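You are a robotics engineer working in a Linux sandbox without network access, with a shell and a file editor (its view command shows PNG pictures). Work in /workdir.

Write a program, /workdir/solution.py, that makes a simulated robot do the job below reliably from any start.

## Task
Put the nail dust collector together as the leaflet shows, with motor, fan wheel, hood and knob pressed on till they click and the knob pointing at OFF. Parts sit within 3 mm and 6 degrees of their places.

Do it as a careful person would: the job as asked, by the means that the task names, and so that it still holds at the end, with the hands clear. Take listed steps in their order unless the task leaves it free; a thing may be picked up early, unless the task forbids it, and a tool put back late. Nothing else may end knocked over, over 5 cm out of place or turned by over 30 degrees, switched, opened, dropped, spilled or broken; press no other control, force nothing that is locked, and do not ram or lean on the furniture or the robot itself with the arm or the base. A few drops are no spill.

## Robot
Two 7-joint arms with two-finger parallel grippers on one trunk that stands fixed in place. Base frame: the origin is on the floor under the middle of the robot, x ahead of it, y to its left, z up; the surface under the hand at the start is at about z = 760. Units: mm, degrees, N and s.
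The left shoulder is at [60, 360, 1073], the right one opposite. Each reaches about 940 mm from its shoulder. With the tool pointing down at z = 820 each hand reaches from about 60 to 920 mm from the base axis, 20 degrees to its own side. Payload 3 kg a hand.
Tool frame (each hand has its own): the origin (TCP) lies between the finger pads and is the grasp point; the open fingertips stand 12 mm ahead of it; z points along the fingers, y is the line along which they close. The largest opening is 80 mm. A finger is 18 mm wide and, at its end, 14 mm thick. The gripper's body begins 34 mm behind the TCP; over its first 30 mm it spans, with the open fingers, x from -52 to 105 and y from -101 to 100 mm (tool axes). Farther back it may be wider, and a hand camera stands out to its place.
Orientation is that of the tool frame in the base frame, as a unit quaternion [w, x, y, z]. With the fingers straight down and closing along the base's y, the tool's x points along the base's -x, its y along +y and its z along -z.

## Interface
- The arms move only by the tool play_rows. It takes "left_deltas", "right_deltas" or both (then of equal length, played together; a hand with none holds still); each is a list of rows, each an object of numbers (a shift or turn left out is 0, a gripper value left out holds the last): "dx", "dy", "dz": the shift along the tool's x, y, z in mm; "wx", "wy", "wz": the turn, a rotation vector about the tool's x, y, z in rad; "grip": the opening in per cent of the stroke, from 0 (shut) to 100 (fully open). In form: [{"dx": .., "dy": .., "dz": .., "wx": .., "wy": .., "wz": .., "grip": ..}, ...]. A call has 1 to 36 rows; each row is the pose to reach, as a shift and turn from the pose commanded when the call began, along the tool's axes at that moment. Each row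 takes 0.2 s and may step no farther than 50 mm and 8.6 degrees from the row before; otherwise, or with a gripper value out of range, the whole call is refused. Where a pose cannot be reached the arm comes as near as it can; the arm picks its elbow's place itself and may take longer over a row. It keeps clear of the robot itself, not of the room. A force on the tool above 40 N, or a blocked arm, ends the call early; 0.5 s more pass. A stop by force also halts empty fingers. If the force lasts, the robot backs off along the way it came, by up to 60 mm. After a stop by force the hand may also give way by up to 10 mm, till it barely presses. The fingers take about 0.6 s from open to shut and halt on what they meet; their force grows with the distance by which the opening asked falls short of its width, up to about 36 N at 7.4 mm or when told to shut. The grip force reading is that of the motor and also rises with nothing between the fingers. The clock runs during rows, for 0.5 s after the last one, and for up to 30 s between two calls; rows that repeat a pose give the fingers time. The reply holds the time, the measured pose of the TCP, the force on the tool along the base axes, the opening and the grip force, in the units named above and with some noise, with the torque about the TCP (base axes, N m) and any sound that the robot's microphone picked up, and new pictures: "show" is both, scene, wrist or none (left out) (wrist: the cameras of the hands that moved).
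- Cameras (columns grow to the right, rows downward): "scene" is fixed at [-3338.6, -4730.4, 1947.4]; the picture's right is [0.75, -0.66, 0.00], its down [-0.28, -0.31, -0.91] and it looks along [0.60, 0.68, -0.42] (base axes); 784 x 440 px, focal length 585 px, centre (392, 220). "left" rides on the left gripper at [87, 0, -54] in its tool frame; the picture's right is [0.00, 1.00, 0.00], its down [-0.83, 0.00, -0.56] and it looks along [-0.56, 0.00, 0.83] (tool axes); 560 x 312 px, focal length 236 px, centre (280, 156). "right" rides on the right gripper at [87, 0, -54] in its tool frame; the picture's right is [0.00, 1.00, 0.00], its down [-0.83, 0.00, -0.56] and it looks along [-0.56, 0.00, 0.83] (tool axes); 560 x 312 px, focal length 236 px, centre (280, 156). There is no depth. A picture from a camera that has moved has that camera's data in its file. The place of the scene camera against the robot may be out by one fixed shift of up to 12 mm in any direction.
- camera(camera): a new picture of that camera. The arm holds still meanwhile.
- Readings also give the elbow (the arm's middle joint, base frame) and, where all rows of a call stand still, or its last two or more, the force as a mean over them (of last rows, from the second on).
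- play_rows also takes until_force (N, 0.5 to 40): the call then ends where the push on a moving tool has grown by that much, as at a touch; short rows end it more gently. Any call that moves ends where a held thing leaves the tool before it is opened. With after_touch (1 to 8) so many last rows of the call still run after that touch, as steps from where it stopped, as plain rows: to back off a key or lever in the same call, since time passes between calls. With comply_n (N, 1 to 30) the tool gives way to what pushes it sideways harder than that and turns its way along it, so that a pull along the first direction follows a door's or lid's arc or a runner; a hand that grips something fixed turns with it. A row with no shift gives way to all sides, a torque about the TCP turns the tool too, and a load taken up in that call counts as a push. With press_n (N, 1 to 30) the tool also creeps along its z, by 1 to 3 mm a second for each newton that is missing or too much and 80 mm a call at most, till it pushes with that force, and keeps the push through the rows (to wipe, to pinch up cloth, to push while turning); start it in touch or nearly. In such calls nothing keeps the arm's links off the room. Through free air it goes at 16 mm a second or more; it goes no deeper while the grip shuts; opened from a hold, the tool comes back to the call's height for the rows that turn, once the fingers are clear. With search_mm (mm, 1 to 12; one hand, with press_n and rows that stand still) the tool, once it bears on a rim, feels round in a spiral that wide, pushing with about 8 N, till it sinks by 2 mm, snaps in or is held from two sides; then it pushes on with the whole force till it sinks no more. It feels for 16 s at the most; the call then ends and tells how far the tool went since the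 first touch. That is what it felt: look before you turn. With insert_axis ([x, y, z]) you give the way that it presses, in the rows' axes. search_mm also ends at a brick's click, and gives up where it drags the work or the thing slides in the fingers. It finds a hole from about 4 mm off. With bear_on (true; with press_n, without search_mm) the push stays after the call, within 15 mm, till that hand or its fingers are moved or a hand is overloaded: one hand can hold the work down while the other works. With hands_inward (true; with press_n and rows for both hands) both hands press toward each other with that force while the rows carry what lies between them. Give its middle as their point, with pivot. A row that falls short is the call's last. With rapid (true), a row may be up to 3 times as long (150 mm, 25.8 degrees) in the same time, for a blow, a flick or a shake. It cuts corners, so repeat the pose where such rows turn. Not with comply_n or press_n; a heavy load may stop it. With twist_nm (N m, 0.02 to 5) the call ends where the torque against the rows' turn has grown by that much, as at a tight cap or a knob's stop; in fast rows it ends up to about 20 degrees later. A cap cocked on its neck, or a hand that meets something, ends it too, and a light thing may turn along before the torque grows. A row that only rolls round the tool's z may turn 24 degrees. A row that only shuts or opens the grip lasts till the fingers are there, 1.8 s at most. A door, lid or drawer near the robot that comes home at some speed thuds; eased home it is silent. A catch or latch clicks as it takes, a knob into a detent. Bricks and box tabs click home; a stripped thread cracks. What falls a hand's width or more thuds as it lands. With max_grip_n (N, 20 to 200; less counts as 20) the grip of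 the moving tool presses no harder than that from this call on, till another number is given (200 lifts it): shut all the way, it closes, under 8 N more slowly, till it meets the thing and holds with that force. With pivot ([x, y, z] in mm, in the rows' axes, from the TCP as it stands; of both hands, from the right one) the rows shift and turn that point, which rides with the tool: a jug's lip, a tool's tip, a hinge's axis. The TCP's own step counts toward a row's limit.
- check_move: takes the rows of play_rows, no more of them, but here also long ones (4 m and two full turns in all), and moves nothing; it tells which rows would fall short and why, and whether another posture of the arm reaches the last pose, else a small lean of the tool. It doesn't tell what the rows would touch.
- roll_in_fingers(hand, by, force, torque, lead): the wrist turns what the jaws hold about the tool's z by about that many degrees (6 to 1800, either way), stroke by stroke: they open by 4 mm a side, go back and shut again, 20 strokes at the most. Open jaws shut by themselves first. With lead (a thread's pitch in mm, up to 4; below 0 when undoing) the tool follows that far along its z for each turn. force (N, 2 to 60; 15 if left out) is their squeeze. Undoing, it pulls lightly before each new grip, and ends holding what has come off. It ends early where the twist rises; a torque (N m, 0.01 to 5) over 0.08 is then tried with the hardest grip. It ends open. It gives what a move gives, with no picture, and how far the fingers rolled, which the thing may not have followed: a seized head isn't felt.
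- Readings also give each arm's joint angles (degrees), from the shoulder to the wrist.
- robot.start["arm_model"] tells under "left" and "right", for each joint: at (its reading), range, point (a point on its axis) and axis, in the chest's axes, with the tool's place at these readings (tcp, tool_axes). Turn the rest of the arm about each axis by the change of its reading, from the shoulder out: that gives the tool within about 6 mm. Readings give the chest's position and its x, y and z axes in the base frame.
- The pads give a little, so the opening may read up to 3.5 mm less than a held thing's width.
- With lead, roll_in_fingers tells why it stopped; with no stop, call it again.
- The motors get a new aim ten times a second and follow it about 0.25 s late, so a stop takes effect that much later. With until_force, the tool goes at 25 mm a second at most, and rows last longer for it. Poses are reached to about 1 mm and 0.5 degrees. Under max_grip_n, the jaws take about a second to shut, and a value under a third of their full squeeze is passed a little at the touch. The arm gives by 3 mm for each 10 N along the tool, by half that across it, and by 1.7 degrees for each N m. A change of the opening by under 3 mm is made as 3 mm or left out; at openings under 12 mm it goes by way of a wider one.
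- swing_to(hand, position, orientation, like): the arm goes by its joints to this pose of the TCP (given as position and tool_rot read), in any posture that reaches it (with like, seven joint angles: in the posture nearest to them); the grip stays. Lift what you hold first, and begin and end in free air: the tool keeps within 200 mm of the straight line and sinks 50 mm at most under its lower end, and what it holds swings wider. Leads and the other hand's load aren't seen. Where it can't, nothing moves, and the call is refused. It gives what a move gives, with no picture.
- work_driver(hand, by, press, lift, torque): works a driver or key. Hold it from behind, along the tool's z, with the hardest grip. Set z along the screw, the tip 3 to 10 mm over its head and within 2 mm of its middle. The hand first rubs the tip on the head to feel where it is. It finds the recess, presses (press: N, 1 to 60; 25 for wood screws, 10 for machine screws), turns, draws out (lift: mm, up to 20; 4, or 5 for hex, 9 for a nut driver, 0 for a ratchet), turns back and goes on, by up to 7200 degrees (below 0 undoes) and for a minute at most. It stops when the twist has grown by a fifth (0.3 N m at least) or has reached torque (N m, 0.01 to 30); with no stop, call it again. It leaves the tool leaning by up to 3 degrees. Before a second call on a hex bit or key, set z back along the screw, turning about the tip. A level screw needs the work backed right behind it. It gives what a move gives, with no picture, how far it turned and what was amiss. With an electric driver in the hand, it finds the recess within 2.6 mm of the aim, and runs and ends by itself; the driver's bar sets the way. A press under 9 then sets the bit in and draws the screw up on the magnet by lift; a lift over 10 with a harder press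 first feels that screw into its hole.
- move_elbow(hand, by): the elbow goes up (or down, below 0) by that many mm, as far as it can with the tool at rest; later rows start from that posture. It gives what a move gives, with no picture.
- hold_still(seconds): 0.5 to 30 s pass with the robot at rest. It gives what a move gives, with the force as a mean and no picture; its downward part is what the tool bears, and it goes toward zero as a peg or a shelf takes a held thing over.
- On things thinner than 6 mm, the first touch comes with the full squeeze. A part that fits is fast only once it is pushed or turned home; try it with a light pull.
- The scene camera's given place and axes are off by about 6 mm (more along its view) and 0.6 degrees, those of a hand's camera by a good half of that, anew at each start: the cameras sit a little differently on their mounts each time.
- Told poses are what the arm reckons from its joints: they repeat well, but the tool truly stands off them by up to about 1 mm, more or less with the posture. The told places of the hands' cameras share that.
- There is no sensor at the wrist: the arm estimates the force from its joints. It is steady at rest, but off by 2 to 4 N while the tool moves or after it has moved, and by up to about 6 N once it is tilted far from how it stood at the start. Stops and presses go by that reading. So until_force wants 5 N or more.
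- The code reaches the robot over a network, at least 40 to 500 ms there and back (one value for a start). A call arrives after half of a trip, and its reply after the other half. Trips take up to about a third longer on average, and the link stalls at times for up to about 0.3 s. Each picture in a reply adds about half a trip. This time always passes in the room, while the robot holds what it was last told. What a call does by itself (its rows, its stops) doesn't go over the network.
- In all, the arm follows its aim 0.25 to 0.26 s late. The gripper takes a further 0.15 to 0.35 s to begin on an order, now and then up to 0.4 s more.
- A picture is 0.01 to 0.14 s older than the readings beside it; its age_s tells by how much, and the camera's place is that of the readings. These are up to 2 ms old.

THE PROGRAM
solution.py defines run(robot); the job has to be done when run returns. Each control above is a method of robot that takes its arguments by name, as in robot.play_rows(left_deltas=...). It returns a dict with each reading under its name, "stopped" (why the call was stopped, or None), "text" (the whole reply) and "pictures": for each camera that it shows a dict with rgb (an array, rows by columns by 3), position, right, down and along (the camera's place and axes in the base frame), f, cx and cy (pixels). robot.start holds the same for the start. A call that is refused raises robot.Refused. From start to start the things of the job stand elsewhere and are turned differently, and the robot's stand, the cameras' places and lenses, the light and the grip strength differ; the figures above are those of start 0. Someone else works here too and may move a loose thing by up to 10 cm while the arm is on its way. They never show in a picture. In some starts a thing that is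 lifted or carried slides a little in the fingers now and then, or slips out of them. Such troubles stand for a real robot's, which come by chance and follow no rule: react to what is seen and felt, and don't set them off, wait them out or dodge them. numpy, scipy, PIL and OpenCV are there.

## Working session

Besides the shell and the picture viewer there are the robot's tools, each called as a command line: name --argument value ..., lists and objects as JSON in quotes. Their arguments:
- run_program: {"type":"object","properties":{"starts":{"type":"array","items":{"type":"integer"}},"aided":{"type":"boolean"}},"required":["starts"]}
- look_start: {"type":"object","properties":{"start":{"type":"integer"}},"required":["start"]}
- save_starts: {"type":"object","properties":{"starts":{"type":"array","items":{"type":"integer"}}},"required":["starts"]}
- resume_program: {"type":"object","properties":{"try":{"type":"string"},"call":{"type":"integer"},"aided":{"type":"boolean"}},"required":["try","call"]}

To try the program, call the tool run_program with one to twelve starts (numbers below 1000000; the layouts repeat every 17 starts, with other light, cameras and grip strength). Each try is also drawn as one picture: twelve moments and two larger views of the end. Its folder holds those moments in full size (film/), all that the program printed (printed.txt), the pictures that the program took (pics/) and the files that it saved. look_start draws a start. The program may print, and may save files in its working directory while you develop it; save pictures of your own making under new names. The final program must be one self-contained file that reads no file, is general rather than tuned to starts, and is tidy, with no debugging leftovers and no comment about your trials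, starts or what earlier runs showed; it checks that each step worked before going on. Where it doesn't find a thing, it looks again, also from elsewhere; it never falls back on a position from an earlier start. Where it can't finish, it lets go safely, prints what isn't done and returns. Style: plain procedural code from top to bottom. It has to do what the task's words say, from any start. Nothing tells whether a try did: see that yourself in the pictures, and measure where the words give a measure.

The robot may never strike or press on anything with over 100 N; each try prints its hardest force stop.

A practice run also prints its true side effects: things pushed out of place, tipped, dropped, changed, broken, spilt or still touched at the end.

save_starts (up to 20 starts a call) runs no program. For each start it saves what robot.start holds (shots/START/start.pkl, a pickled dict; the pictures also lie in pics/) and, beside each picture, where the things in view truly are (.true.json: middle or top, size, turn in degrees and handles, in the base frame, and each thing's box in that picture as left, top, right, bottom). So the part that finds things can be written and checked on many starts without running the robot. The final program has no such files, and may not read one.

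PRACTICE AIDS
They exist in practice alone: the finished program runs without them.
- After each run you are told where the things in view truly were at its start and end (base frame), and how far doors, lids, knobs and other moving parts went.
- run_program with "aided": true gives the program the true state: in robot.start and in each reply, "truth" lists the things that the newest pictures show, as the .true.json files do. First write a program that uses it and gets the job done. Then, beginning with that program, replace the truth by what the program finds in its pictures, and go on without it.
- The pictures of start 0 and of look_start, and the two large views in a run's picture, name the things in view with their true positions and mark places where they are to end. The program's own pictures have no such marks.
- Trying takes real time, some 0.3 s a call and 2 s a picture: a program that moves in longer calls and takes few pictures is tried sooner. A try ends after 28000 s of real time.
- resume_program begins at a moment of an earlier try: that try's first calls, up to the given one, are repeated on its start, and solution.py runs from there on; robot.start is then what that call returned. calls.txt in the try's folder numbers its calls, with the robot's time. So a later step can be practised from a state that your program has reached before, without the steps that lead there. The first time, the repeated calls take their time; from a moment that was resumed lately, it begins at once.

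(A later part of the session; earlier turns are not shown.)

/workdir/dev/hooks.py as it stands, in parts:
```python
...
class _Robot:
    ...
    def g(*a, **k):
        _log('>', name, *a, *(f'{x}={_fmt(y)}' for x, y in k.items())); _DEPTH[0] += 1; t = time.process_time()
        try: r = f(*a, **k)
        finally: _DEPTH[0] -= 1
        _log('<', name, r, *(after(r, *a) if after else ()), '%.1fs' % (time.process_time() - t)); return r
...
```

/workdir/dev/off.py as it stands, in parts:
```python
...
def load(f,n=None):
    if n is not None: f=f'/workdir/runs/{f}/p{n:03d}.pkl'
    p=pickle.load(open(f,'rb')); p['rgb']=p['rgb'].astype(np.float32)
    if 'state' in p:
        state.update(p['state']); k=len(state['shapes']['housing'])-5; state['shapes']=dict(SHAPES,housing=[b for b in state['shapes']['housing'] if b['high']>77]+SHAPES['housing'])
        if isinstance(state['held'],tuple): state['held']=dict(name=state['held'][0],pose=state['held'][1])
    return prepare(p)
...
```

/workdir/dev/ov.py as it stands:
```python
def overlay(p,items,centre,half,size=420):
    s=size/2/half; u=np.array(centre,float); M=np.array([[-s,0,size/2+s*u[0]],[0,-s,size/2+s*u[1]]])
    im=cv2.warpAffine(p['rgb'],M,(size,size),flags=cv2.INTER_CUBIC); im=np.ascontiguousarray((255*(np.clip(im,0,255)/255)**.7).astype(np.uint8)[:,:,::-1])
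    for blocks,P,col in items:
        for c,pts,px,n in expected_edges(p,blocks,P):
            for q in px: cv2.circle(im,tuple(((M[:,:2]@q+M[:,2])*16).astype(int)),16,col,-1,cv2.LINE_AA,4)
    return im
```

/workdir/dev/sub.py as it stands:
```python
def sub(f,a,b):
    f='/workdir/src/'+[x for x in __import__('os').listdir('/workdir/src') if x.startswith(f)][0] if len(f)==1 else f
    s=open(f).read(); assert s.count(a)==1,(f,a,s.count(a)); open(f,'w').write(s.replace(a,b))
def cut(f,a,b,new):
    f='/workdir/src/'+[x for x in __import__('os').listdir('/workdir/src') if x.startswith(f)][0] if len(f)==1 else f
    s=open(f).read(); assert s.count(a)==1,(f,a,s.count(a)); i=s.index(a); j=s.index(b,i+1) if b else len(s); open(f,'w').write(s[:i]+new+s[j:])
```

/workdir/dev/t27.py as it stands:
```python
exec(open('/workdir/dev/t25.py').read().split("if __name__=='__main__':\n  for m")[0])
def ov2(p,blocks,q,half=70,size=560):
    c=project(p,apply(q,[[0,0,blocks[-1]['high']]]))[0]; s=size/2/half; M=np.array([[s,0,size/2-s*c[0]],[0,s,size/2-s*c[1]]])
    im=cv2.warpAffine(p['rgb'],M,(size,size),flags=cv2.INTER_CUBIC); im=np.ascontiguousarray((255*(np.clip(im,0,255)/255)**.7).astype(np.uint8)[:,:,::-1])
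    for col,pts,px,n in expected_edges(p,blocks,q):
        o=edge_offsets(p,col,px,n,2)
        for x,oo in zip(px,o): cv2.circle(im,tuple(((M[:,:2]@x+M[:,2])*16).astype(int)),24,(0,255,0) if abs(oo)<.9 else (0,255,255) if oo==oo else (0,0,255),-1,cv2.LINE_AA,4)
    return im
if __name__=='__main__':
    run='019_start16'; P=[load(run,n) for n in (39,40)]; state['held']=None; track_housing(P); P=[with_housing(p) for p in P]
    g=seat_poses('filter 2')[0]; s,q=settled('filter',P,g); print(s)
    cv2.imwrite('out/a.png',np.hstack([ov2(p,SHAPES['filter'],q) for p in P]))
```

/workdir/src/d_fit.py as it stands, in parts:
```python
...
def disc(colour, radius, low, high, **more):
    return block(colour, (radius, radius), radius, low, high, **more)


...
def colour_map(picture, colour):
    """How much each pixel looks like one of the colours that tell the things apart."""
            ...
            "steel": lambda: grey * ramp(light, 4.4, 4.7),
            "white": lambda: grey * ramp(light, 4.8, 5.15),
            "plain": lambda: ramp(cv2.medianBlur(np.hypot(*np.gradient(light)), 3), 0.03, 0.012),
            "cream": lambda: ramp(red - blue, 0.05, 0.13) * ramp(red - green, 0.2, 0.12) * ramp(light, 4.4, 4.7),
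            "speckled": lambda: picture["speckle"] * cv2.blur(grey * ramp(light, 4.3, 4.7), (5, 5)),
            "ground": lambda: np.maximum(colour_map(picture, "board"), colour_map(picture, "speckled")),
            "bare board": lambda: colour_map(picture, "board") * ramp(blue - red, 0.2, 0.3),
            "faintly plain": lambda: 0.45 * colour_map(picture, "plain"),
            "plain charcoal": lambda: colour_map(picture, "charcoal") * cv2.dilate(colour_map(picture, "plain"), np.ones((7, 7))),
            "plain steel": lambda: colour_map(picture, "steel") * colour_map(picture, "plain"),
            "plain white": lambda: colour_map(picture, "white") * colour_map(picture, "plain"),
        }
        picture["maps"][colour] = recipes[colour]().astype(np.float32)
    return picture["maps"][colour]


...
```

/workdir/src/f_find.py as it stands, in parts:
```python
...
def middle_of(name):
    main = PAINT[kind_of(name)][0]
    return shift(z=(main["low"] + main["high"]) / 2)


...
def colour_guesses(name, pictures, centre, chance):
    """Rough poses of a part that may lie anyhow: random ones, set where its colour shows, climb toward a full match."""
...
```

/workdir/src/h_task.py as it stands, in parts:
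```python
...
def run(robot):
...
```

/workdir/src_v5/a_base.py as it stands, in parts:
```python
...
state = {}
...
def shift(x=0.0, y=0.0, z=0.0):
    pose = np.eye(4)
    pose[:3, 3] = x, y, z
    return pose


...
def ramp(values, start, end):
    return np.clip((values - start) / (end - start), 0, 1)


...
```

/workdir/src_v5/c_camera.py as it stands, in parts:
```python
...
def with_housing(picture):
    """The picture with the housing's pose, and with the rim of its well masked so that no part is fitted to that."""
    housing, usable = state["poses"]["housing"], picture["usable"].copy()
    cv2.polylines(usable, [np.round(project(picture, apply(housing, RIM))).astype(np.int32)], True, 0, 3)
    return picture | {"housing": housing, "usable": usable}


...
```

```bash
cd /workdir && cat src/f_find.py src/g_plan.py
```

```text
# ---------------------------------------------------------------- finding things

def kind_of(name):
    return name.split()[0]


def place_of(name):
    return state["poses"][name][:3, 3]


def nearer_hand(place):
    return min(HANDS, key=lambda hand: np.linalg.norm(place - state["shoulder"][hand]))


def view(hand, place, height, roll=0.0, lean=0.0, ahead=0.0):
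    """Takes a picture of a place from over it, or from as near to that as the hand can get."""
    work_with(hand)
    attitude = turn(y=-lean) @ turn(z=roll * SIDE[hand]) @ FINGERS_DOWN
    outward = turn(z=azimuth(hand, place))
    tool = in_free_air(hand, at_height(shift(*place) @ outward @ shift(x=ahead) @ attitude, height))
    aside = apply(inverse(outward), place - tool[:3, 3])[1]
    travel(hand, tool @ turn(z=-np.clip(aside / 2, -45, 45)))
    mend_posture(hand)
    set_opening(hand, STROKE)
    return take_picture(hand)


def views(hand, place, height, rolls=(35, -65)):
    """Takes pictures of a place from several sides, beginning with the nearest."""
    now = SIDE[hand] * wrist_roll(hand, tool_pose(hand)) - 45
    return [view(hand, place, height, roll) for roll in sorted(rolls, reverse=bool(now > np.mean(rolls)))]


def overview(hand, direction):
    """Takes a picture from high up, in a direction from the shoulder that counts toward the arm's own side."""
    return view(hand, state["shoulder"][hand] + 390 * turn(z=direction * SIDE[hand])[:3, 0], OVERVIEW_HEIGHT + 60)


def sight(name, pictures, centre, radius, least=0.45):
    """Notes where the pictures show a thing; tells whether they do."""
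    others = [pose for other, pose in state["poses"].items() if other != name and kind_of(other) == kind_of(name)]
    found = [(score, pose) for score, pose in search(kind_of(name), pictures, centre, radius)
             if score > least and all(distance(pose, other) > 40 for other in others)]
    for picture in pictures:
        picture["maps"].clear()
    if found:
        state["poses"][name] = max(found, key=lambda each: each[0] - np.hypot(*(each[1][:2, 3] - centre[:2])) / 2000)[1]
    return bool(found)


def wider_views(name):
    """Yields pictures and their place: from above where a thing last was, from above the other things, then all round."""
    places = [pose[:3, 3] for other, pose in state["poses"].items() if other != "leaflet"]
    if name in state["poses"]:
        places.sort(key=lambda place: np.linalg.norm(place - place_of(name)))
    for index, place in enumerate(places):
        if all(np.hypot(*(place - other)[:2]) > 120 for other in places[:index]):
            yield views(nearer_hand(place), place, OVERVIEW_HEIGHT, (-150, -60, 35, 110)), place
    for hand in HANDS:
        pictures = [overview(hand, direction) for direction in (-35, 5, 45)]
        yield pictures, pictures[1]["tool"][:3, 3]


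def look_around(name):
    if not any(sight(name, pictures, place, 500) for pictures, place in wider_views(name)):
        raise RuntimeError(f"the {name} is nowhere to be seen")


def calibrate(hand, place):
    """Finds how this hand's camera sits and how high the desk is; gives the pictures that it took."""
    for ahead in (0, 80):
        pictures = [view(hand, place, height, roll, lean, ahead - back) for height, roll, lean, back in CALIBRATION_VIEWS]
        solution = solve_mount(pictures, place)
        if solution:
            state["mount"][hand], state["desk"] = solution
            return pictures
    raise RuntimeError(f"the {hand} camera shows too little of the desk")


def map_desk(pictures):
    """Notes where the desk and its boards are free of everything but the parts."""
    grid = level_grid(place_of("housing"), 600, state["desk"] + BOARD, 2.0)
    gaps = clearance(grid + 4 * UP, None)
    state["map"] = {"grid": grid, "near": gaps < 70}
    for colour, under in (("ground", gaps < 10), ("bare board", clearance(grid + UP, "guard") < 10)):
        member, seen = zip(*(from_above(picture, colour_map(picture, colour), grid) for picture in pictures))
        state["map"][colour] = under | (sum(map(np.multiply, member, seen)) > 0.5 * sum(seen))


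def survey():
    """Calibrates both cameras and notes roughly where everything is."""
    pictures = [overview(hand, -8) for hand in HANDS]
    for name in ("wheel", "hood"):
        if not sight(name, pictures, np.array([600.0, 0.0, state["desk"]]), 850, least=0.25):
            look_around(name)
    pictures += calibrate("right", place_of("hood")) + calibrate("left", 0.3 * place_of("hood") + 0.7 * place_of("wheel"))
    pictures = [prepare(picture) for picture in pictures]
    middle = (place_of("hood") + place_of("wheel")) / 2
    for name in ("housing", *SEATS):
        centre, radius = (place_of(name), 180) if name in state["poses"] else (middle, 550)
        if not sight(name, pictures, centre, radius):
            look_around(name)
    pictures.append(view("left", 0.7 * place_of("guard") + 0.3 * place_of("housing"), OVERVIEW_HEIGHT, 45))
    map_desk(pictures)
    if not sight("leaflet", pictures[-1:], place_of("guard"), 300, least=0.3):
        sight("leaflet", pictures, place_of("guard"), 300, least=0.3)


def settled(kind, pictures, pose):
    """The best fit near a pose, trying several leans; a lean too slight to measure is taken as level."""
    slack = np.array(RESTING_SLACK[kind], float)
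    leans = [(0, 0), (1, 0), (-1, 0), (0, 1), (0, -1)] if slack[3] > 1 else [(0, 0)]
    score, pose = best_of(match(kind, pictures, pose @ turn(*1.3 * slack[3:5] * lean), slack) for lean in leans)
    if np.radians(tilt_of(pose)) * SHAPES[kind][-1]["half"].max() < 1.5:
        level = shift(*apply(pose, 15 * UP) - 15 * UP) @ turn(z=yaw_of(pose))
        score, pose = match(kind, pictures, level, (2, 2, 2, 0.001, 0.001, 3))
    return score, pose


def in_well(points):
    return footprint_distance(apply(inverse(state["poses"]["housing"]), points), WELL[:2], 0) < 0


def plausible(name, poses):
    """From 0 to 1, how well a thing could lie at each pose: neither inside another one nor where something else stands."""
    base, grid = SHAPES[kind_of(name)][-1], state["map"]["grid"]
    core = apply_each(poses, np.array([*itertools.product((-0.5, 0, 0.5), (-0.5, 0, 0.5), (0.7,))]) * [*base["half"], base["high"]])
    gaps = np.minimum(clearance(core, name), core[..., 2] - state["desk"] - in_well(core) * WELL_FLOOR[kind_of(name)])
    ground = sample(state["map"]["ground"].astype(np.float32), (core - grid[0, 0])[..., :2] / 2.0)
    return ramp(gaps.min(1), -5, -1) * ramp(np.maximum(ground, in_well(core)).mean(1), 0.05, 0.3)


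def supported(name, pose):
    """From 0 to 1, whether a part at that pose rests on something."""
    rims = rim_points(name, pose)
    gaps = np.minimum(clearance(rims, name), rims[:, 2] - state["desk"] - np.where(in_well(rims), SEATS[name][2] + 10, BOARD))
    return ramp(gaps.min(), 12, 4)


def middle_of(name):
    main = PAINT[kind_of(name)][0]
    return shift(z=(main["low"] + main["high"]) / 2)


def spread_out(name, poses, scores, count):
    """The best poses, with no more than half of them at one place."""
    poses = poses[np.argsort(-scores)[:1000]]
    places = (poses @ middle_of(name))[:, :3, 3]
    return poses[np.tril(np.linalg.norm(places[:, None] - places, axis=-1) < 30).sum(1) <= count / 2][:count]


def varied(name, poses, spread, swing, chance):
    """Each pose, followed by nine that are shifted and turned at random about the part's middle."""
    steps = np.tile(np.eye(4), (10 * len(poses), 1, 1))
    steps[:, :3, :3] = Rotation.from_rotvec(chance.normal(0, swing, (len(steps), 3)), degrees=True).as_matrix()
    steps[:, :3, 3] = chance.normal(0, spread, (len(steps), 3))
    steps[::10] = np.eye(4)
    return np.repeat(poses @ middle_of(name), 10, 0) @ steps @ inverse(middle_of(name))


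def stands_out(name, pictures, poses):
    """From 0 to 1, how free of a small part's colour the pictures are all round each pose."""
    ring, places = np.array([24 * turn(z=way)[:3, 0] for way in ALL_ROUND]), (poses @ middle_of(name))[:, None, :3, 3]
    around = [sample(colour_map(picture, PAINT[name][0]["colour"]), project(picture, places + ring @ picture["camera"][:3, :3].T))
              for picture in pictures]
    return ramp(np.mean(around, (0, 2)), 0.8, 0.1)


def colour_guesses(name, pictures, centre, chance):
    """Rough poses of a part that may lie anyhow: random ones, set where its colour shows, climb toward a full match."""
    kind, main = kind_of(name), PAINT[kind_of(name)][0]
    masked, places = [dict(picture, free=picture["free"].copy()) for picture in pictures], [centre[None]]
    for picture in masked:
        for other in state["poses"].keys() & SEATS.keys() - {name}:
            for shape in SHAPES[kind_of(other)]:
                cover(picture, picture["free"], apply(state["poses"][other], shape["rings"].reshape(-1, 3)), 4)
        pixels = np.argwhere(colour_map(picture, main["colour"]) * picture["free"] > 0.6)[:, ::-1]
        if len(pixels):
            places.append(onto_plane(picture, chance.choice(pixels, 9000), state["desk"] + chance.uniform(10, 100, (9000, 1))))
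    places = np.concatenate(places)
    places = chance.choice(places[np.hypot(*(places - centre).T[:2]) < 300], 1500)

    def gains(poses, strictness):
        shown, coloured = np.sum([painted_area(kind, picture, poses) for picture in masked], 0)
        return (coloured - strictness * shown) * plausible(name, poses) * (stands_out(name, pictures, poses) if kind in ROLLERS else 1)

    poses = np.array([shift(*place) for place in places]) @ inverse(middle_of(name))
    poses = varied(name, poses, np.r_[main["half"], 15] / 2, 120 if kind in ROLLERS else (40, 40, 120), chance)
    scores = np.concatenate([gains(batch, 0.1) for batch in np.split(poses, 15)])
    for spread, count in zip(np.geomspace(8, 0.7, 30), np.geomspace(150, 12, 30).astype(int)):
        options = varied(name, spread_out(name, poses, scores, count), spread, 2 * spread, chance)
        scores = gains(options, 0.35).reshape(-1, 10)
        poses, scores = options[10 * np.arange(len(scores)) + scores.argmax(1)], scores.max(1)
    return poses


def tumbled(name, pictures, centre):
    """Scored poses of a part that may lie anyhow: the rough ones are fitted, then turned over, laid at rest and jostled."""
    kind, middle, chance, fits = kind_of(name), middle_of(name), np.random.default_rng(0), []

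    def best_with(guesses):
        fits.extend(ranked(name, [match(kind, pictures, pose, (6, 6, 6, 8, 8, 8)) for pose in guesses]))
        scores, poses = map(np.array, zip(*fits))
        return spread_out(name, poses, scores, 2)

    rough, over = colour_guesses(name, pictures, centre, chance), middle @ turn(y=180) @ inverse(middle)
    best = best_with([state["poses"][name], *rough, *rough @ over])
    spins = np.array([turn(z=spin) for spin in range(0, 1 if kind in ROUND else SYMMETRY[kind], 90)])
    rests = [turn(z=way) @ turn(y=tilt) @ spin for way in ALL_ROUND for tilt in ROLLERS.get(kind, (85,)) for spin in spins]
    best = best_with(shift(*place) @ rest @ inverse(middle) for place in (best @ middle)[:, :3, 3] for rest in rests)
    for _ in range(5):
        if best_of(fits)[0] < 0.6:
            best = best_with(varied(name, np.concatenate(best[:, None] @ spins), 6, 6, chance))
    best_with(best @ over)
    return fits


def track_housing(pictures):
    """Notes the housing's pose, where it was or elsewhere; tells whether the pictures show it."""
    before = state["poses"]["housing"]
    pose, edges = fit_pose(state["shapes"]["housing"], pictures, before, (5, 5, 0.3, 0.001, 0.001, 3))
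    if edges.max() < (0.35 if distance(pose, before) < 1.5 else 0.5):
        return sight("housing", pictures, before[:3, 3], 260)
    state["poses"]["housing"] = pose
    return True


def measure_housing(hand):
    for _ in range(3):
        before = place_of("housing")
        if not track_housing(views(hand, before, 230)):
            look_around("housing")
        elif np.linalg.norm(place_of("housing") - before) < 45:
            return


def in_seat(name, pose):
    """Tells whether a part sits in its place at that pose; one that clicks may still stand proud of it."""
    seat = min(seat_poses(name), key=lambda each: angle_between(each, pose))
    proud = ENTRY_HEIGHT[name] - SEATS[name][2] - 1 if name in PRESS_HEIGHT else 2.8
    askew = angle_between(pose, seat) if SYMMETRY[kind_of(name)] else tilt_of(pose)
    return np.hypot(*(pose - seat)[:2, 3]) < 2.8 and abs(pose[2, 3] - seat[2, 3]) < proud and askew < 5


def ranked(name, fits):
    """Weighs scored poses by how likely they are and sorts them, the best first.

    A seat hides some edges of its part, but the bare well resembles the guard. Only round parts turn right over.
    """
    seated, weighed = 0.85 if name == "guard" else 1.5, []
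    for score, pose in fits:
        odds = plausible(name, pose[None])[0] * supported(name, pose) * (name in ROUND or tilt_of(pose) < 100)
        weighed.append((score * odds * (seated if in_seat(name, pose) else 1), pose))
    return best_first(weighed)


def sightings(name, pictures, place):
    """Scored poses of a part that may stand on the desk, lie about its seat or have toppled, the best first."""
    kind, seat = kind_of(name), seat_poses(name)[0]
    about_seat = [match(kind, pictures, seat @ shift(x, y, 3), RESTING_SLACK[kind])
                  for x, y in itertools.product(range(-36, 37, 18), range(-28, 29, 14))]
    return best_first(ranked(name, search(kind, pictures, place, 400) + about_seat) + tumbled(name, pictures, place))


def look_closely(hand, name, guess, anyhow):
    """Scored poses at which close views of a place show a part, the best first."""
    kind, place = kind_of(name), guess[:3, 3]
    pictures = views(hand, place, TRAVEL_HEIGHT if stands_free(guess) else 190)
    if not stands_free(guess) and distance(guess, state["poses"]["housing"]) < 150 and not track_housing(pictures):
        measure_housing(hand)
    pictures = [with_housing(picture) for picture in pictures]
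    upright = ranked(name, search(kind, pictures, place, 240))
    fits = ranked(name, [settled(kind, pictures, pose) for _, pose in [(0, guess), *upright[:1]]])
    if anyhow or fits[0][0] < 0.5:
        pictures += [with_housing(picture) for picture in views(hand, place, 190, (110, -160))]
        fits += sightings(name, pictures, place)[:4]
        fits = ranked(name, [settled(kind, pictures, pose) for _, pose in fits])
    return fits


def measure(hand, name):
    """Measures a part's pose from close by; where it is gone, follows the leads in ever wider views."""
    leads, tried, wider = [(0.3, state["poses"][name])], [], wider_views(name)
    while len(tried) < 10:
        leads = [(score, pose) for score, pose in leads if score > 0.2 + 0.35 * sum(distance(pose, other) < 25 for other in tried)]
        if not leads:
            pictures, place = next(wider, (None, None))
            if not pictures:
                break
            leads = sightings(name, [with_housing(picture) for picture in pictures], place)
            continue
        guess = best_of(leads)[1]
        fits = look_closely(nearer_hand(guess[:3, 3]) if tried else hand, name, guess, state["fallen"])
        score, pose = fits[0]
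        if score > 0.4 and np.hypot(*(pose - guess)[:2, 3]) < 45:
            state["poses"][name], state["fallen"] = pose, False
            return
        leads += fits
        tried.append(guess)
    raise RuntimeError(f"the {name} is nowhere to be seen")


# ---------------------------------------------------------------- choosing grips

def clearance(points, but):
    """How far points stay from the things on the desk, all but one."""
    gaps = np.full(points.shape[:-1], 99.0)
    for name, pose in state["poses"].items():
        if name == but:
            continue
        local = apply(inverse(pose), points)
        for shape in state["shapes"][kind_of(name)]:
            near = ((np.abs(local[..., 0] - shape["at"][0]) < shape["half"][0] + 70)
                    & (np.abs(local[..., 1] - shape["at"][1]) < shape["half"][1] + 70))
            at = local[near]
            gap = np.max([footprint_distance(at[:, :2] - shape["at"], shape["half"], shape["radius"]),
                          at[:, 2] - shape["high"], shape["low"] - at[:, 2]], 0)
            if name == "housing" and shape["high"] <= WELL[2]:
                gap = np.maximum(gap, -footprint_distance(at, np.where(at[:, 2:] < LEDGE[2], LEDGE[:2], WELL[:2]), 0))
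            gaps[near] = np.minimum(gaps[near], gap)
    return gaps


def rim_points(name, pose):
    return apply(pose, np.concatenate([shape["rings"].reshape(-1, 3) for shape in SHAPES[kind_of(name)]]))


def lowest_point(name, pose):
    return rim_points(name, pose)[:, 2].min()


def reach_costs(hand, tools, allowance=0.0):
    """How awkward each tool pose is for the arm; infinite where it can't get there."""
    reach, roll = stretch(hand, tools), np.abs(wrist_roll(hand, tools))
    costs = (3 * ramp(reach, MAX_STRETCH - 25, MAX_STRETCH) + 2 * ramp(reach, MIN_STRETCH + 50, MIN_STRETCH)
             + 4 * ramp(wrist_bend(hand, tools), 32, 18) + (roll / 130) ** 4)
    beyond = np.max([reach - MAX_STRETCH + 4, MIN_STRETCH - reach, roll - MAX_ROLL], 0)
    return np.where(beyond > allowance, np.inf, costs)


def pose_costs(hand, tools, opening, name, allowance=0.0, floor=0.0):
    """Adds to the cost of reaching how near fingers, hand and wrist come to other things, and to poses that were blocked."""
    costs = reach_costs(hand, tools, allowance)
    able = tools[np.isfinite(costs)]
    finger = np.concatenate(FINGER_BLOCKS) + [0, opening / 2, 0]
    fingers = apply_each(able, np.concatenate([finger * [x, y, 1] for x in (1, -1) for y in (1, -1)]))
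    body, wrist = apply_each(able, HAND_BODY), wrist_place(hand, able)
    bulge = wrist + 85 * unit(np.cross(UP, wrist - state["shoulder"][hand]))
    arm = np.stack([wrist, bulge, *(able[:, :3, 3] - back * able[:, :3, 2] for back in (150, 200, 250))], 1)
    finger_gap = np.minimum(clearance(fingers, name), fingers[..., 2] - state["desk"] - floor).min(1)
    desk_gap = (np.minimum(body[..., 2].min(1), arm[..., 2].min(1) - 70) - state["desk"] - BOARD) / 2.5
    body_gap = np.min([clearance(body, name).min(1), clearance(arm, name).min(1) - 50, desk_gap], 0)
    blocked = sum((np.abs(able - tool) < [0.15, 0.15, 0.15, 5]).all((1, 2)) for tool in state["blocked"])
    tight = np.maximum(1.5 - finger_gap, 0) ** 2 + np.maximum(10 - body_gap, 0) / 5 + np.maximum(4 - body_gap, 0) ** 2
    costs[np.isfinite(costs)] += np.where(np.minimum(finger_gap + 1.5, body_gap) < -allowance, np.inf, tight) + 3 * blocked
    return costs


def grip_choices(style):
    """Tool poses on a part in its own frame, and what each costs for leaning, being shallow or being off its middle."""
    grips, costs = [], []
    for spin, lean, offset, up, tip in itertools.product(*(style[key] for key in ("spins", "leans", "offsets", "raises", "tips"))):
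        clear = np.abs(np.sin(np.radians([lean, tip]))) @ [9, min(style["open"] / 2, 16) + 12]
        grips.append(shift(*style["at"]) @ turn(z=spin) @ shift(offset, 0, up + clear)
                     @ turn(y=lean) @ turn(x=tip) @ shift(z=TIP) @ FINGERS_DOWN)
        costs.append((lean / 10) ** 2 + (offset / 20) ** 2 + up / 5 + (tip / 4) ** 2)
    return np.array(grips), np.array(costs)


def seat_poses(name, gap=0.0):
    """The poses in which a part is in its place, or that far over it."""
    yaws = range(0, 360, SYMMETRY[kind_of(name)] or 15)
    return np.array([state["poses"]["housing"] @ shift(*SEATS[name] + gap * UP) @ turn(z=yaw) for yaw in yaws])


def free_spots(name):
    """Poses at which a part could be laid down with room around it; one that can roll stays on a board if there is room."""
    kind, base, known = kind_of(name), SHAPES[kind_of(name)][-1], state["map"]
    free = known["near"] & (clearance(known["grid"] + 4 * UP, name) > 2)
    spots = []
    for ground, margin in (("bare board", 14), ("bare board", 5), ("ground", 25)) if kind in ROLLERS else (("ground", 8),):
        for yaw in range(0, SYMMETRY[kind] or 360, 15):
            footprint = footprint_distance(apply(turn(z=-yaw), level_grid((0, 0), 100, 0.0, 2.0)), base["half"], base["radius"]) < margin
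            share = cv2.filter2D((free & known[ground]).astype(np.float32), -1, footprint / footprint.sum())
            spots += [shift(*place) @ turn(z=yaw) for place in known["grid"][::7, ::7][share[::7, ::7] > 0.99]]
        if spots:
            return np.array(spots)
    raise RuntimeError(f"there is no room to lay the {name} down")


def plan_move(name):
    """The cheapest way to get a part to its seat, straight or by way of a free spot for a new grip.

    Gives its cost and the first move: hand, grip, the grip's style and risk, and the spot or None.
    """
    style = GRIPS[kind_of(name)]
    grips, grip_costs = grip_choices(style)
    taking = {hand: pose_costs(hand, state["poses"][name] @ grips, style["open"], name) + grip_costs
              + 0.5 * (hand != state["working"]) for hand in HANDS}
    seating = {hand: pose_costs(hand, seat_poses(name, style["gap"])[:, None] @ grips, style["release"], name).min(0)
               + grip_costs / 2 for hand in HANDS}
    onward = {hand: seating[hand] + grip_costs + REGRIP_COST for hand in HANDS}
    endings = [(hand, None, seating[hand]) for hand in HANDS]
    if min((taking[hand] + seating[hand]).min() for hand in HANDS) > np.min([*taking.values()]) + np.min([*onward.values()]):
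        def cheapest_at_spots(costs):
            few = {hand: np.argsort(costs[hand])[:60] for hand in HANDS}
            return np.min([reach_costs(hand, spots[:, None] @ grips[few[hand]]) + costs[hand][few[hand]] for hand in HANDS], (0, 2))

        spots = free_spots(name)
        crowding = 2 * ramp(clearance(spots[:, :3, 3] + 50 * UP, name), 70, 20)
        for spot in spots[np.argsort(cheapest_at_spots(taking) + cheapest_at_spots(onward) + crowding)[:200:4]]:
            there = {hand: pose_costs(hand, spot @ grips, style["open"], name) for hand in HANDS}
            rest = np.min([there[hand] + onward[hand] for hand in HANDS])
            endings += [(hand, spot, there[hand] + rest) for hand in HANDS]
    hand, spot, ending = min(endings, key=lambda each: (taking[each[0]] + each[2]).min())
    best = np.argmin(taking[hand] + ending)
    return {"cost": taking[hand][best] + ending[best], "risk": taking[hand][best], "hand": hand, "grip": grips[best],
            "style": style, "spot": spot}


def lined_up(pose, share=1.0):
    """A part's pose in the tool's frame once the pads have turned its sides or its faces parallel to them."""
    askew = (np.degrees(np.arcsin(np.clip(pose[1, 2], -1, 1))) + 45) % 90 - 45
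    return nudged(pose, np.r_[0, 0, 0, share * askew * unit(np.cross([0, 1, 0], pose[:3, 2]))], PADS)


def layings(name, grip):
    """Poses of a held part that touch the floor at the origin, tilted so that the hand leans less, and their costs."""
    hinge, middle = unit(np.cross(UP, grip[:3, 2])), shift(z=SHAPES[kind_of(name)][-1]["high"] / 2)
    tilts = [tilt for tilt in LAYING_COSTS if tilt <= STEEPEST_LAYING[kind_of(name)]]
    poses = [turn(*tilt * hinge) @ inverse(middle) for tilt in tilts]
    return np.array([shift(z=-lowest_point(name, pose)) @ pose for pose in poses]), [LAYING_COSTS[tilt] for tilt in tilts]


def righting_plans(name):
    """Ways to take a toppled part and to lay it down as nearly upright as the hand allows."""
    kind, pose, spots = kind_of(name), state["poses"][name], free_spots(name)
    places = spots[:, :3, 3]
    spot_costs = 4 * ramp(clearance(places + 15 * UP, name), 70, 20) + np.linalg.norm(places - pose[:3, 3], axis=1) / 200
    few = np.argsort(spot_costs + np.random.default_rng(0).uniform(0, 3, len(spots)))[:100]
    rolled = turn(z=bearing(pose[2]) * (kind in ROUND))
    skews = [turn(z=skew) if kind in ROLLERS else turn(x=skew) for skew in SKEWS]
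    floor = np.clip(lowest_point(name, pose) - state["desk"], 0, BOARD)
    for (width, frames, past), hand in itertools.product(HOLDS[kind], HANDS):
        def costs_of(tools, floor):
            leaning = (tilt_of(tools @ FINGERS_DOWN) / 28) ** 3 + 20 * tools[..., 2, 1] ** 2
            return pose_costs(hand, tools, width + 9, name, floor=floor) + leaning

        style = {"open": width + 9, "width": width, "release": width + 9}
        grips = np.array([rolled @ frame @ turn(y=lean) @ skew @ shift(z=TIP - past) @ FINGERS_DOWN
                          for frame, lean, skew in itertools.product(frames, range(0, 360, 4), skews)])
        taking = costs_of(pose @ grips, floor) + np.resize(np.abs(SKEWS) / 2.5, len(grips))
        good = np.argsort(taking)[:1500]
        for index in good[clearance(apply_each(pose @ grips[good], HAND_BODY), None).min(1) > 0][:160:2]:
            hold = inverse(lined_up(inverse(grips[index])))
            laid, laying_costs = layings(name, hold)
            ends = spots[few, None] @ laid
            costs = taking[index] + costs_of(ends @ hold, BOARD) + spot_costs[few, None] + laying_costs
            yield {"cost": costs.min(), "risk": taking[index], "hand": hand, "grip": grips[index], "style": style,
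                   "spot": ends.reshape(-1, 4, 4)[costs.argmin()]}


def order_filters():
    """Gives each filter the pocket that suits it, and tells their order: the one with the harder pocket first."""
    names = ["filter 1", "filter 2"]
    options = []
    for poses in itertools.permutations([state["poses"][name] for name in names]):
        state["poses"].update(zip(names, poses))
        options.append((-sum(min(plan_move(name)["cost"], 40) for name in names), poses))
    state["poses"].update(zip(names, best_of(options)[1]))
    hand = nearer_hand(place_of(names[0]))
    return sorted(names, key=lambda name: -np.linalg.norm(seat_poses(name)[0, :3, 3] - state["shoulder"][hand]))
```

```bash
cd /workdir && cat src/h_task.py; cat dev/mk.sh; cat dev/t37.py; cat dev/sm.sh
```

```text
# ---------------------------------------------------------------- handling the parts

def part_pose(hand):
    return tool_pose(hand) @ state["held"]["pose"]


def tool_for(pose):
    """The tool pose that puts the held part there."""
    return pose @ inverse(state["held"]["pose"])


def still_held(hand):
    """Tells whether a part is in the fingers; if it has left them, notes where to look for it."""
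    held = state["held"]
    if held and abs(reading(hand, "width") - held["style"]["width"]) > min(held["style"]["width"] / 2, 8):
        state["poses"][held["name"]] = part_pose(hand)
        state.update(held=None, fallen=True)
        set_opening(hand, held["style"]["open"])
    return bool(state["held"])


def let_go(hand):
    held = state["held"]
    state["poses"][held["name"]] = part_pose(hand)
    state["held"] = None
    set_opening(hand, max(held["style"]["release"], reading(hand, "width") + 3.2))
    move(hand, shift(z=22) @ tool_pose(hand), step=8)
    rise(hand)


def pick_up(name, plan):
    """Takes a part as planned, after a last look that it is still there; tells whether it is in the hand."""
    hand, style, pose = plan["hand"], plan["style"], state["poses"][name]
    tool = pose @ plan["grip"]
    hover = shift(*26 * unit(UP - tool[2, 1] * tool[:3, 1])) @ tool
    work_with(hand)
    set_opening(hand, max(style["open"], 50 * stands_free(pose)))
    if approach(hand, hover):
        picture = with_housing(take_picture(hand))
        seen, edges = fit_pose(SHAPES[kind_of(name)], [picture], pose, (3, 3, 0.01, 0.001, 0.001, 3), shift(*pose[:3, 3]))
        if stands_free(pose) and (edges[0] < 0.35 or distance(seen, pose) > 3):
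            return False
        set_opening(hand, style["open"])
        move(hand, tool, step=4, until_force=7)
    rims = rim_points(name, inverse(plan["grip"]))
    overlap = TIP - rims[np.abs(rims[:, 0]) < 10, 2].min(initial=TIP)
    if distance(tool_pose(hand), tool) > np.clip(overlap - 7, 2.5, 6):
        state["blocked"].append(tool)
        rise(hand)
        return False
    grasp(hand)
    miss = apply(inverse(tool_pose(hand)) @ tool, TIP * UP) - TIP * UP
    state["held"] = {"name": name, "style": style, "pose": shift(miss[0], 0, miss[2]) @ inverse(plan["grip"])}
    still_held(hand)
    move(hand, shift(z=26) @ tool, step=10)
    return still_held(hand)


def held_pose(held, picture):
    """Where the picture shows the held part, which may have slid down, swung, or lined up with the pads."""
    kind, before, tool = kind_of(held["name"]), held["pose"], picture["tool"]
    loose = angle_between(lined_up(before), before) > 2
    fits = []
    for slide, swing, evened in itertools.product((0, 4, 8, 12), (0, 8, -8, 18, -18), (0, 0.5, 1) if loose else (0,)):
        guess = shift(z=-slide) @ tool @ nudged(lined_up(before, evened), (0, 0, 0, 0, swing, 0), PADS)
        slack = (0.4, 1.5 if loose else 0.3, 2, 2 if loose else 0.05, 4 if swing else 0.15, 1 if SYMMETRY[kind] else 0.01)
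        pose, edges = fit_pose(SHAPES[kind], [picture], guess, slack, tool @ PADS)
        shown = min(edge_count(kind, picture, pose) / edge_count(kind, picture, tool @ before), 1)
        fits.append((edges[0] * shown - 0.006 * slide - 0.15 * bool(swing), pose))
    pose = best_of(fits)[1]
    if kind in ROUND and held["style"] is not GRIPS[kind]:
        pose = pose @ turn(z=-yaw_of(inverse(tool @ before) @ pose))
    elif kind == "knob":
        turned = yaw_of(inverse(pose) @ squared_to_mark(picture, pose))
        pose = pose @ turn(z=turned * ramp(abs(turned), 0, 4))
    return inverse(tool) @ pose


def look_at_held(hand):
    """Takes a picture and notes how the part sits in the fingers; gives the picture with the part masked."""
    held, picture = state["held"], take_picture(hand)
    held["pose"] = held_pose(held, picture)
    return without_held(picture)


def carry_over(hand, goals, lift):
    """Brings the held part over the handiest of these poses; gives that one, or None if it didn't get there."""
    name = state["held"]["name"]
    costs = pose_costs(hand, tool_for(goals), state["held"]["style"]["release"], name, allowance=5)
    costs += [0.5 * (angle_between(goal, part_pose(hand)) > 8) for goal in goals]
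    goal = goals[costs.argmin()]
    if not np.isfinite(costs.min()):
        return None
    hang = max(tool_for(pose)[2, 3] - lowest_point(name, pose) for pose in (goal, part_pose(hand)))
    height = max(shape["high"] for shape in state["shapes"]["housing"]) + 14 + hang
    arrived = travel(hand, shift(z=lift) @ tool_for(goal), max(height, 115))
    return goal if still_held(hand) and arrived else None


def set_down(hand, spot=None):
    """Lays the held part down at a spot, or where it came from, or failing both where the hand is."""
    name = state["held"]["name"]
    look_at_held(hand)
    for goal in (spot, state["poses"][name]):
        if goal is not None and still_held(hand) and carry_over(hand, goal[None], 28) is not None:
            look_at_held(hand)
            move(hand, shift(z=16) @ tool_for(goal), step=4, until_force=12)
            break
    if still_held(hand):
        way = state["desk"] - 2 - lowest_point(name, part_pose(hand))
        move(hand, shift(z=way) @ tool_pose(hand), step=2, until_force=6)
    if still_held(hand):
        let_go(hand)


def line_up(hand, name):
    """Holds the part over its seat as one picture shows both; gives the pose to lower it to, or None."""
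    gap, looked_past = state["held"]["style"]["gap"], False
    for _ in range(6):
        goal = carry_over(hand, seat_poses(name, gap), LINE_UP_HEIGHT - SEATS[name][2] - gap)
        if goal is None:
            return None
        before = state["poses"]["housing"]
        if track_housing([look_at_held(hand)]) or looked_past:
            goal = state["poses"]["housing"] @ inverse(before) @ goal
            if np.hypot(*(goal - part_pose(hand))[:2, 3]) < 1.5 and angle_between(goal, part_pose(hand)) < 2:
                return goal
        else:
            move(hand, in_free_air(hand, shift(*before[:3, :3] @ [0, 70, 20]) @ tool_pose(hand)))
            looked_past = still_held(hand) and track_housing([without_held(take_picture(hand))])
            if not looked_past:
                return None
    return None


def push(hand, home):
    """Presses down step by step, giving way sideways, till it clicks or won't go; then eases off.

    The full force is kept for the last millimetres before the tool's home pose, so that nothing shoots in.
    """
    start, idle, commanded = tool_pose(hand), reading(hand, "wrist_force"), np.zeros(3)
    for _ in range(20):
        load = reading(hand, "wrist_force") - idle
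        missing = (PRESS_FORCE if (tool_pose(hand) - home)[2, 3] < 5 else GUIDE_FORCE) - np.linalg.norm(load)
        if state["clicked"] or missing < 1.5:
            break
        step = np.r_[np.clip(0.15 * load[:2], -1, 1), -np.clip(missing / 3.5, 0.7, 3)]
        commanded += step
        if nudge(hand, step)["stopped"]:
            return
    nudge(hand, (tool_pose(hand) - start)[:3, 3] - commanded)


def lower_into_seat(hand, name, goal, feel):
    """Lowers the held part till it bears; tells whether it went all the way in."""
    tool, gap = tool_for(goal), state["held"]["style"]["gap"]
    entry = shift(z=place_of("housing")[2] + ENTRY_HEIGHT[name] + 4 - goal[2, 3]) @ tool
    if move(hand, entry, step=5, until_force=7):
        touch_up(hand, entry)
        move(hand, shift(z=0 if gap else -2) @ tool, step=2, until_force=6)
    if not still_held(hand) or (tool_pose(hand) - entry)[2, 3] > 8:
        return False
    if feel and (tool_pose(hand) - tool)[2, 3] > 3:
        play(hand, [{"dz": 0.0}] * 4, press_n=10, search_mm=3, insert_axis=(-tool[2, :3]).tolist())
    if name in ROUND:
        push(hand, tool)
    return still_held(hand) and (state["clicked"] or (tool_pose(hand) - tool)[2, 3] < 3)


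def handiest(name, tools, own_costs):
    """Chooses the hand and the pose for touching a part with shut fingers, and gets that hand ready."""
    costs = {hand: pose_costs(hand, tools, 0, name) + own_costs + 3 * (hand != state["working"]) for hand in HANDS}
    hand = min(HANDS, key=lambda each: costs[each].min())
    if np.isinf(costs[hand].min()):
        raise RuntimeError(f"the {name} is out of reach")
    work_with(hand)
    set_opening(hand, 0)
    return hand, tools[costs[hand].argmin()]


def drag_clear(name):
    """Sets shut fingertips on a part that leaves no room for a grip, and draws it toward more room."""
    pose, shapes = state["poses"][name], SHAPES[kind_of(name)]
    surface, size = apply(pose, np.concatenate([skin(shape)[0] for shape in shapes])), shapes[-1]["half"]
    ways = np.array([turn(z=angle)[:3, 0] for angle in range(0, 360, 15)]) * (16 + 0.6 * size.max())
    room = np.minimum(clearance(surface + ways[:, None], name), 40).mean(1) + 40
    way = ways[np.argmax(room * (0.1 + plausible(name, np.array([shift(*each / 2) @ pose for each in ways]))))]
    middle, tools = apply(pose, shapes[-1]["high"] * UP), []
    for share in (0, 0.3, 0.6):
        place = middle + share * size.min() * unit(way)
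        top = surface[np.hypot(*(surface - place).T[:2]) < 14, 2].max(initial=state["desk"] - TIP)
        tools += [shift(*place[:2], top + TIP) @ turn(z=yaw) @ FINGERS_DOWN for yaw in range(0, 360, 10)]
    hand, tool = handiest(name, np.array(tools), np.repeat([0, 1.5, 3], 36))
    if approach(hand, shift(z=8) @ tool) and not move(hand, shift(z=-15) @ tool, step=2, until_force=6):
        here = tool_pose(hand)
        play(hand, [row_to(here, shift(*max(share, 0) * way) @ here) for share in np.linspace(-0.5, 1, 36)], press_n=9)
    rise(hand)
    state.update(fallen=True, blocked=[])


def move_part(name):
    """Picks a part up and puts it in its seat, or lays it down for a better grip."""
    plan = plan_move(name)
    if plan["cost"] > REGRIP_COST and tilt_of(state["poses"][name]) > 25:
        plan = min([plan, *righting_plans(name)], key=lambda each: each["cost"])
    if np.isinf(plan["cost"]) or plan["risk"] > MAX_RISK * (1 - len(state["blocked"]) / 3):
        drag_clear(name)
        return
    hand = plan["hand"]
    if not pick_up(name, plan):
        return
    for attempt in range(4 if plan["spot"] is None else 0):
        goal = line_up(hand, name)
        if goal is not None and lower_into_seat(hand, name, goal, feel=attempt > 0):
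            let_go(hand)
            state["poses"][name] = shift(z=-plan["style"]["gap"]) @ goal
        if goal is None or not still_held(hand):
            break
    if still_held(hand):
        set_down(hand, plan["spot"])
        state["fallen"] |= not stands_free(state["poses"][name])
        if plan["spot"] is None:
            measure_housing(hand)


def press_home(name):
    """Presses on a part's middle with shut fingertips till it clicks."""
    grips, grip_costs = grip_choices(PLAIN_GRIP | {"at": (0, 0, PRESS_HEIGHT[name]), "open": 0})
    seat = seat_poses(name)[0]
    hand, tool = handiest(name, seat @ grips, grip_costs)
    if approach(hand, shift(z=14 + place_of(name)[2] - seat[2, 3]) @ tool):
        move(hand, shift(z=-3) @ tool, step=2, until_force=6)
        push(hand, tool)
    rise(hand)


def note_fitted(name):
    """From now on the part counts as a piece of the housing."""
    del state["poses"][name]
    x, y, z = SEATS[name]
    for shape in SHAPES[kind_of(name)]:
        if shape["high"] + z > WELL[2]:
            piece = block("any", shape["half"], shape["radius"], max(shape["low"] + z, BODY["high"]), shape["high"] + z,
                          at=shape["at"] + (x, y), kind="screen")
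            state["shapes"]["housing"] = [piece] + state["shapes"]["housing"]


def looking_hand(name):
    """The hand that has just handled a part, or else the one that will take it."""
    if not stands_free(state["poses"][name]):
        return state["working"]
    plan = plan_move(name)
    return plan["hand"] if np.isfinite(plan["cost"]) else nearer_hand(place_of(name))


def install(name):
    """Looks and acts in turn till a part has clicked home or, if it has no catch, is seen in its place."""
    state.update(clicked=False, blocked=[])
    presses = 0
    for _ in range(14):
        measure(looking_hand(name), name)
        if in_seat(name, state["poses"][name]) and name not in PRESS_HEIGHT:
            return
        if not in_seat(name, state["poses"][name]) or presses == 2:
            move_part(name)
            presses = 0
        if in_seat(name, state["poses"][name]) and name in PRESS_HEIGHT and not state["clicked"]:
            press_home(name)
            presses += 1
        if state["clicked"]:
            return
    raise RuntimeError(f"the {name} won't go into its place")


def run(robot):
    chest, chest_axes = np.array(robot.start["chest position"]), np.array(robot.start["chest axes"])
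    state.update(robot=robot, readings=dict(robot.start), desk=NOMINAL_DESK, mount={}, balance={}, poses={},
                 shapes=dict(SHAPES), held=None, clicked=False, fallen=False, blocked=[], working="right",
                 shoulder={hand: chest + robot.start["arm_model"][hand]["point"][0] @ chest_axes for hand in HANDS})
    to_do = list(SEATS)
    try:
        survey()
        while to_do:
            if to_do[:2] == ["filter 1", "filter 2"]:
                to_do[:2] = order_filters()
            install(to_do[0])
            note_fitted(to_do[0])
            print(f"Fitted the {to_do.pop(0)}.")
    except (RuntimeError, robot.Refused) as trouble:
        print(f"Stopped: {trouble}. Not fitted: {', '.join(to_do)}.")
        if still_held(state["working"]):
            set_down(state["working"])
    park(state["working"])
#!/bin/sh
# mk.sh [saved state file]: builds solution.py with the development hooks
cd /workdir; cat src/*.py > solution.py
if [ -n "$1" ]; then python3 -c "
import sys,pickle,zlib,base64
d=pickle.load(open('$1','rb')); d['state'].pop('shapes',None); print('import pickle,zlib,base64; _SAVED = pickle.loads(zlib.decompress(base64.b64decode(%r)))'%base64.b64encode(zlib.compress(pickle.dumps(d)))); print('resume at call',d['call'],file=sys.stderr)" >> solution.py; fi
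cat dev/hooks.py >> solution.py; python3 -m py_compile solution.py
exec(open('/workdir/dev/t27.py').read().split("if __name__=='__main__':\n    run")[0])
def test(name,run,ns):
    P=[load(run,n) for n in ns]
    if os.path.exists('runs/'+run+'/map.pk'): state['map']=pickle.load(open('runs/'+run+'/map.pk','rb'))
    else: make_map(run); P=[load(run,n) for n in ns]
    state['held']=None; P=[with_housing(p) for p in P]; t=time.time(); k=kind_of(name)
    A=sightings(name,P,P[0]['tool'][:3,3]); F=ranked(name,[settled(k,P,f[1]) for f in A[:4]]); s,q=F[0]
    o=[f for f in F+A if distance(f[1],q)>8 or (q[:3,2]@f[1][:3,2])<.9]
    print(run,ns[0],'%.2f'%s,'tilt %.0f'%tilt_of(q),err(k,q,P[-1]['truth']).round(1),'next %.2f tilt %.0f d %.0f'%(best_of(o)[0],tilt_of(best_of(o)[1]),distance(best_of(o)[1],q)),'%.0fs'%(time.time()-t),q[:3,2].round(1),np.round([end_match(k,p,q) for p in P],1) if k in ROUND else '',flush=True); return P,q
if __name__=='__main__':
  for a in sys.argv[2:]:
    run,n=a.split(':'); test(sys.argv[1],run.replace('_','_start'),range(int(n),int(n)+4))
#!/bin/sh
for d in runs/$1_*; do echo "${d#runs/}:" $(grep -E "=====|< pick_up|< set_down|< press_home|< lower_into|< measure_housing|< line_up None|< look_closely|left the tool|DROP|passed its limit|look_around" $d/log.txt | awk '{if($1=="=====")printf "| %s:",$2; else if(/DROP/) printf " DROP"; else if(/left the tool/) printf " SLIP"; else if(/limit/) printf " LIMIT"; else if($2=="look_closely") printf " %s",substr($3,4,3); else if($3=="True") printf " %s",substr($2,1,1); else if($2=="press_home") printf " P"; else printf " %s!",substr($2,1,5)}'); done
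```

```bash
cd /workdir && python3 - <<'EOF'
exec(open('dev/sub.py').read())
sub('d', '''            "plain charcoal": lambda: colour_map(picture, "charcoal") * cv2.dilate(colour_map(picture, "plain"), np.ones((7, 7))),
''', '''            "nearly plain": lambda: ramp(cv2.erode(cv2.medianBlur(np.hypot(*np.gradient(light)), 5), np.ones((5, 5))), 0.075, 0.048),
            "plain charcoal": lambda: colour_map(picture, "charcoal") * colour_map(picture, "nearly plain"),
''')
EOF
(python3 dev/t37.py knob 034_10:63 034_10:85 034_10:117 034_3:83 034_3:89 > out/k1.txt 2>&1 &) ; python3 dev/t37.py knob 034_8:90 027_6:86 027_9:68 034_4:55; sleep 20; cat out/k1.txt
```

```text
034_start8 90 0.36 tilt 67 [-117.6  158.3   27.5 -116.9] next 0.31 tilt 74 d 15 16s [-0.9  0.3  0.4] [0.8 0.8 1.  1. ]
027_start6 86 0.32 tilt 6 [-0.8  1.3 -0.7 26.5] next 0.30 tilt 0 d 9 19s [0.1 0.  1. ] [0.  0.6 0.  1. ]
027_start9 68 0.92 tilt 179 [  1.1   0.2  -0.7 -68.1] next 0.63 tilt 146 d 4 15s [ 0.  0. -1.] [1.  1.  1.  0.9]
034_start4 55 1.48 tilt 0 [ 1.1  0.7  0.2 -0.1] next 0.30 tilt 102 d 13 16s [-0.  0.  1.] [1. 1. 1. 1.]
034_start10 63 0.68 tilt 0 [ 0.2  0.4  0.2 -0.4] next 0.35 tilt 92 d 12 15s [ 0. -0.  1.] [1. 1. 1. 1.]
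034_start10 85 0.86 tilt 90 [ 0.1 -0.   0.2  9.3] next 0.44 tilt 173 d 9 14s [ 1.  0. -0.] [0.9 0.8 1.  0.8]
034_start10 117 0.92 tilt 90 [-0.1 -0.2  0.7 28.4] next 0.43 tilt 167 d 7 14s [-0.5 -0.9 -0. ] [0.9 1.  1.  1. ]
034_start3 83 0.56 tilt 92 [ -0.1  -0.9  -1.5 -75.2] next 0.41 tilt 177 d 12 19s [-0.6 -0.8 -0. ] [0.8 1.  0.  0.8]
034_start3 89 0.59 tilt 91 [ -0.5  -0.8  -1.3 -99.1] next 0.45 tilt 171 d 9 20s [-0.8 -0.6 -0. ] [0.8 0.7 0.8 1. ]
```

```bash
cd /workdir && cat dev/t27.py | head -60; cat dev/t48.py; cat dev/off.py | head -60
```

```text
exec(open('/workdir/dev/t25.py').read().split("if __name__=='__main__':\n  for m")[0])
def ov2(p,blocks,q,half=70,size=560):
    c=project(p,apply(q,[[0,0,blocks[-1]['high']]]))[0]; s=size/2/half; M=np.array([[s,0,size/2-s*c[0]],[0,s,size/2-s*c[1]]])
    im=cv2.warpAffine(p['rgb'],M,(size,size),flags=cv2.INTER_CUBIC); im=np.ascontiguousarray((255*(np.clip(im,0,255)/255)**.7).astype(np.uint8)[:,:,::-1])
    for col,pts,px,n in expected_edges(p,blocks,q):
        o=edge_offsets(p,col,px,n,2)
        for x,oo in zip(px,o): cv2.circle(im,tuple(((M[:,:2]@x+M[:,2])*16).astype(int)),24,(0,255,0) if abs(oo)<.9 else (0,255,255) if oo==oo else (0,0,255),-1,cv2.LINE_AA,4)
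    return im
if __name__=='__main__':
    run='019_start16'; P=[load(run,n) for n in (39,40)]; state['held']=None; track_housing(P); P=[with_housing(p) for p in P]
    g=seat_poses('filter 2')[0]; s,q=settled('filter',P,g); print(s)
    cv2.imwrite('out/a.png',np.hstack([ov2(p,SHAPES['filter'],q) for p in P]))
exec(open('/workdir/dev/t37.py').read().split("if __name__=='__main__':\n  for a")[0])
rows=[]
for a in sys.argv[2:]:
    name=sys.argv[1]; run,n=a.split(':'); run=run.replace('_','_start'); P=[load(run,k) for k in range(int(n),int(n)+4)]; state['map']=pickle.load(open('runs/'+run+'/map.pk','rb')); state['held']=None; P=[with_housing(p) for p in P]
    T=np.array([t for t in P[-1]['truth'] if t['name'].startswith(NM[name][0])][0]['centre'])
    G=colour_guesses(name,P,P[0]['tool'][:3,3],np.random.default_rng(0)); print(a,[tuple(int(x) for x in (g@middle_of(name))[:3,3]-T) for g in G[::2]])
    im=[ov2(p,[disc('any',1,0,0,kind='screen')],shift(*T),36,170) for p in P]+[ov2(dict(p,rgb=np.repeat(colour_map(p,'black')[...,None]*255,3,2)),[disc('any',1,0,0,kind='screen')],shift(*T),36,170) for p in P]
    rows.append(np.hstack(im))
cv2.imwrite('out/a.png',np.vstack(rows))
import glob,pickle,json,sys,time,os
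for _f in sorted(glob.glob('/workdir/src/*.py')): exec(compile(open(_f).read(),_f,'exec'))
np.set_printoptions(suppress=True,precision=2,linewidth=200)
def reset(desk=760.):
    state.clear(); state.update(desk=desk,mount={},balance={},held=None,poses={},boards={},blocked=[],fallen=False,shapes=dict(SHAPES),working='left',shoulder={h:np.array([60,360.*SIDE[h],1073]) for h in HANDS})
def load(f,n=None):
    if n is not None: f=f'/workdir/runs/{f}/p{n:03d}.pkl'
    p=pickle.load(open(f,'rb')); p['rgb']=p['rgb'].astype(np.float32)
    if 'state' in p:
        state.update(p['state']); k=len(state['shapes']['housing'])-5; state['shapes']=dict(SHAPES,housing=[b for b in state['shapes']['housing'] if b['high']>77]+SHAPES['housing'])
        if isinstance(state['held'],tuple): state['held']=dict(name=state['held'][0],pose=state['held'][1])
    return prepare(p)
def lean_and_yaw(P): return lean_of(P),yaw_of(P)
def show(P): return np.r_[P[:3,3],lean_of(P),yaw_of(P)].round(1)
exec(open('/workdir/dev/ov.py').read())
reset()
```

```bash
cd /workdir && cat > dev/t50.py <<'EOF'
exec(open('/workdir/dev/t37.py').read().split("if __name__=='__main__':\n  for a")[0])
rows=[]
for a in sys.argv[2:]:
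    name=sys.argv[1]; run,n=a.split(':'); run=run.replace('_','_start'); P=[load(run,k) for k in range(int(n),int(n)+4)]; state['map']=pickle.load(open('runs/'+run+'/map.pk','rb')); state['held']=None; P=[with_housing(p) for p in P]
    T=np.array([t for t in P[-1]['truth'] if t['name'].startswith(NM[name][0])][0]['centre'])
    G=colour_guesses(name,P,P[0]['tool'][:3,3],np.random.default_rng(0)); print(a,T,P[0]['tool'][:3,3],[tuple(int(x) for x in (g@middle_of(name))[:3,3]-T) for g in G])
    for col in (None,'charcoal','nearly plain'):
        rows.append(np.hstack([ov2(p if col is None else dict(p,rgb=np.repeat(colour_map(p,col)[...,None]*255,3,2)),[disc('any',1,0,0,kind='screen')],shift(*T),36,200) for p in P]))
cv2.imwrite('out/a.png',np.vstack(rows))
EOF
python3 dev/t50.py knob 034_8:90
```

```text
034_8:90 [659. 446. 770.] [636.1 446.2 939.6] [(-186, 68, 14), (-179, 64, 20), (-185, 67, 15), (-182, 67, 16), (-182, 67, 17), (-182, 67, 16), (-110, 155, 39), (-112, 155, 37), (-111, 158, 37), (283, -28, 60), (283, -29, 61), (283, -29, 60)]
```

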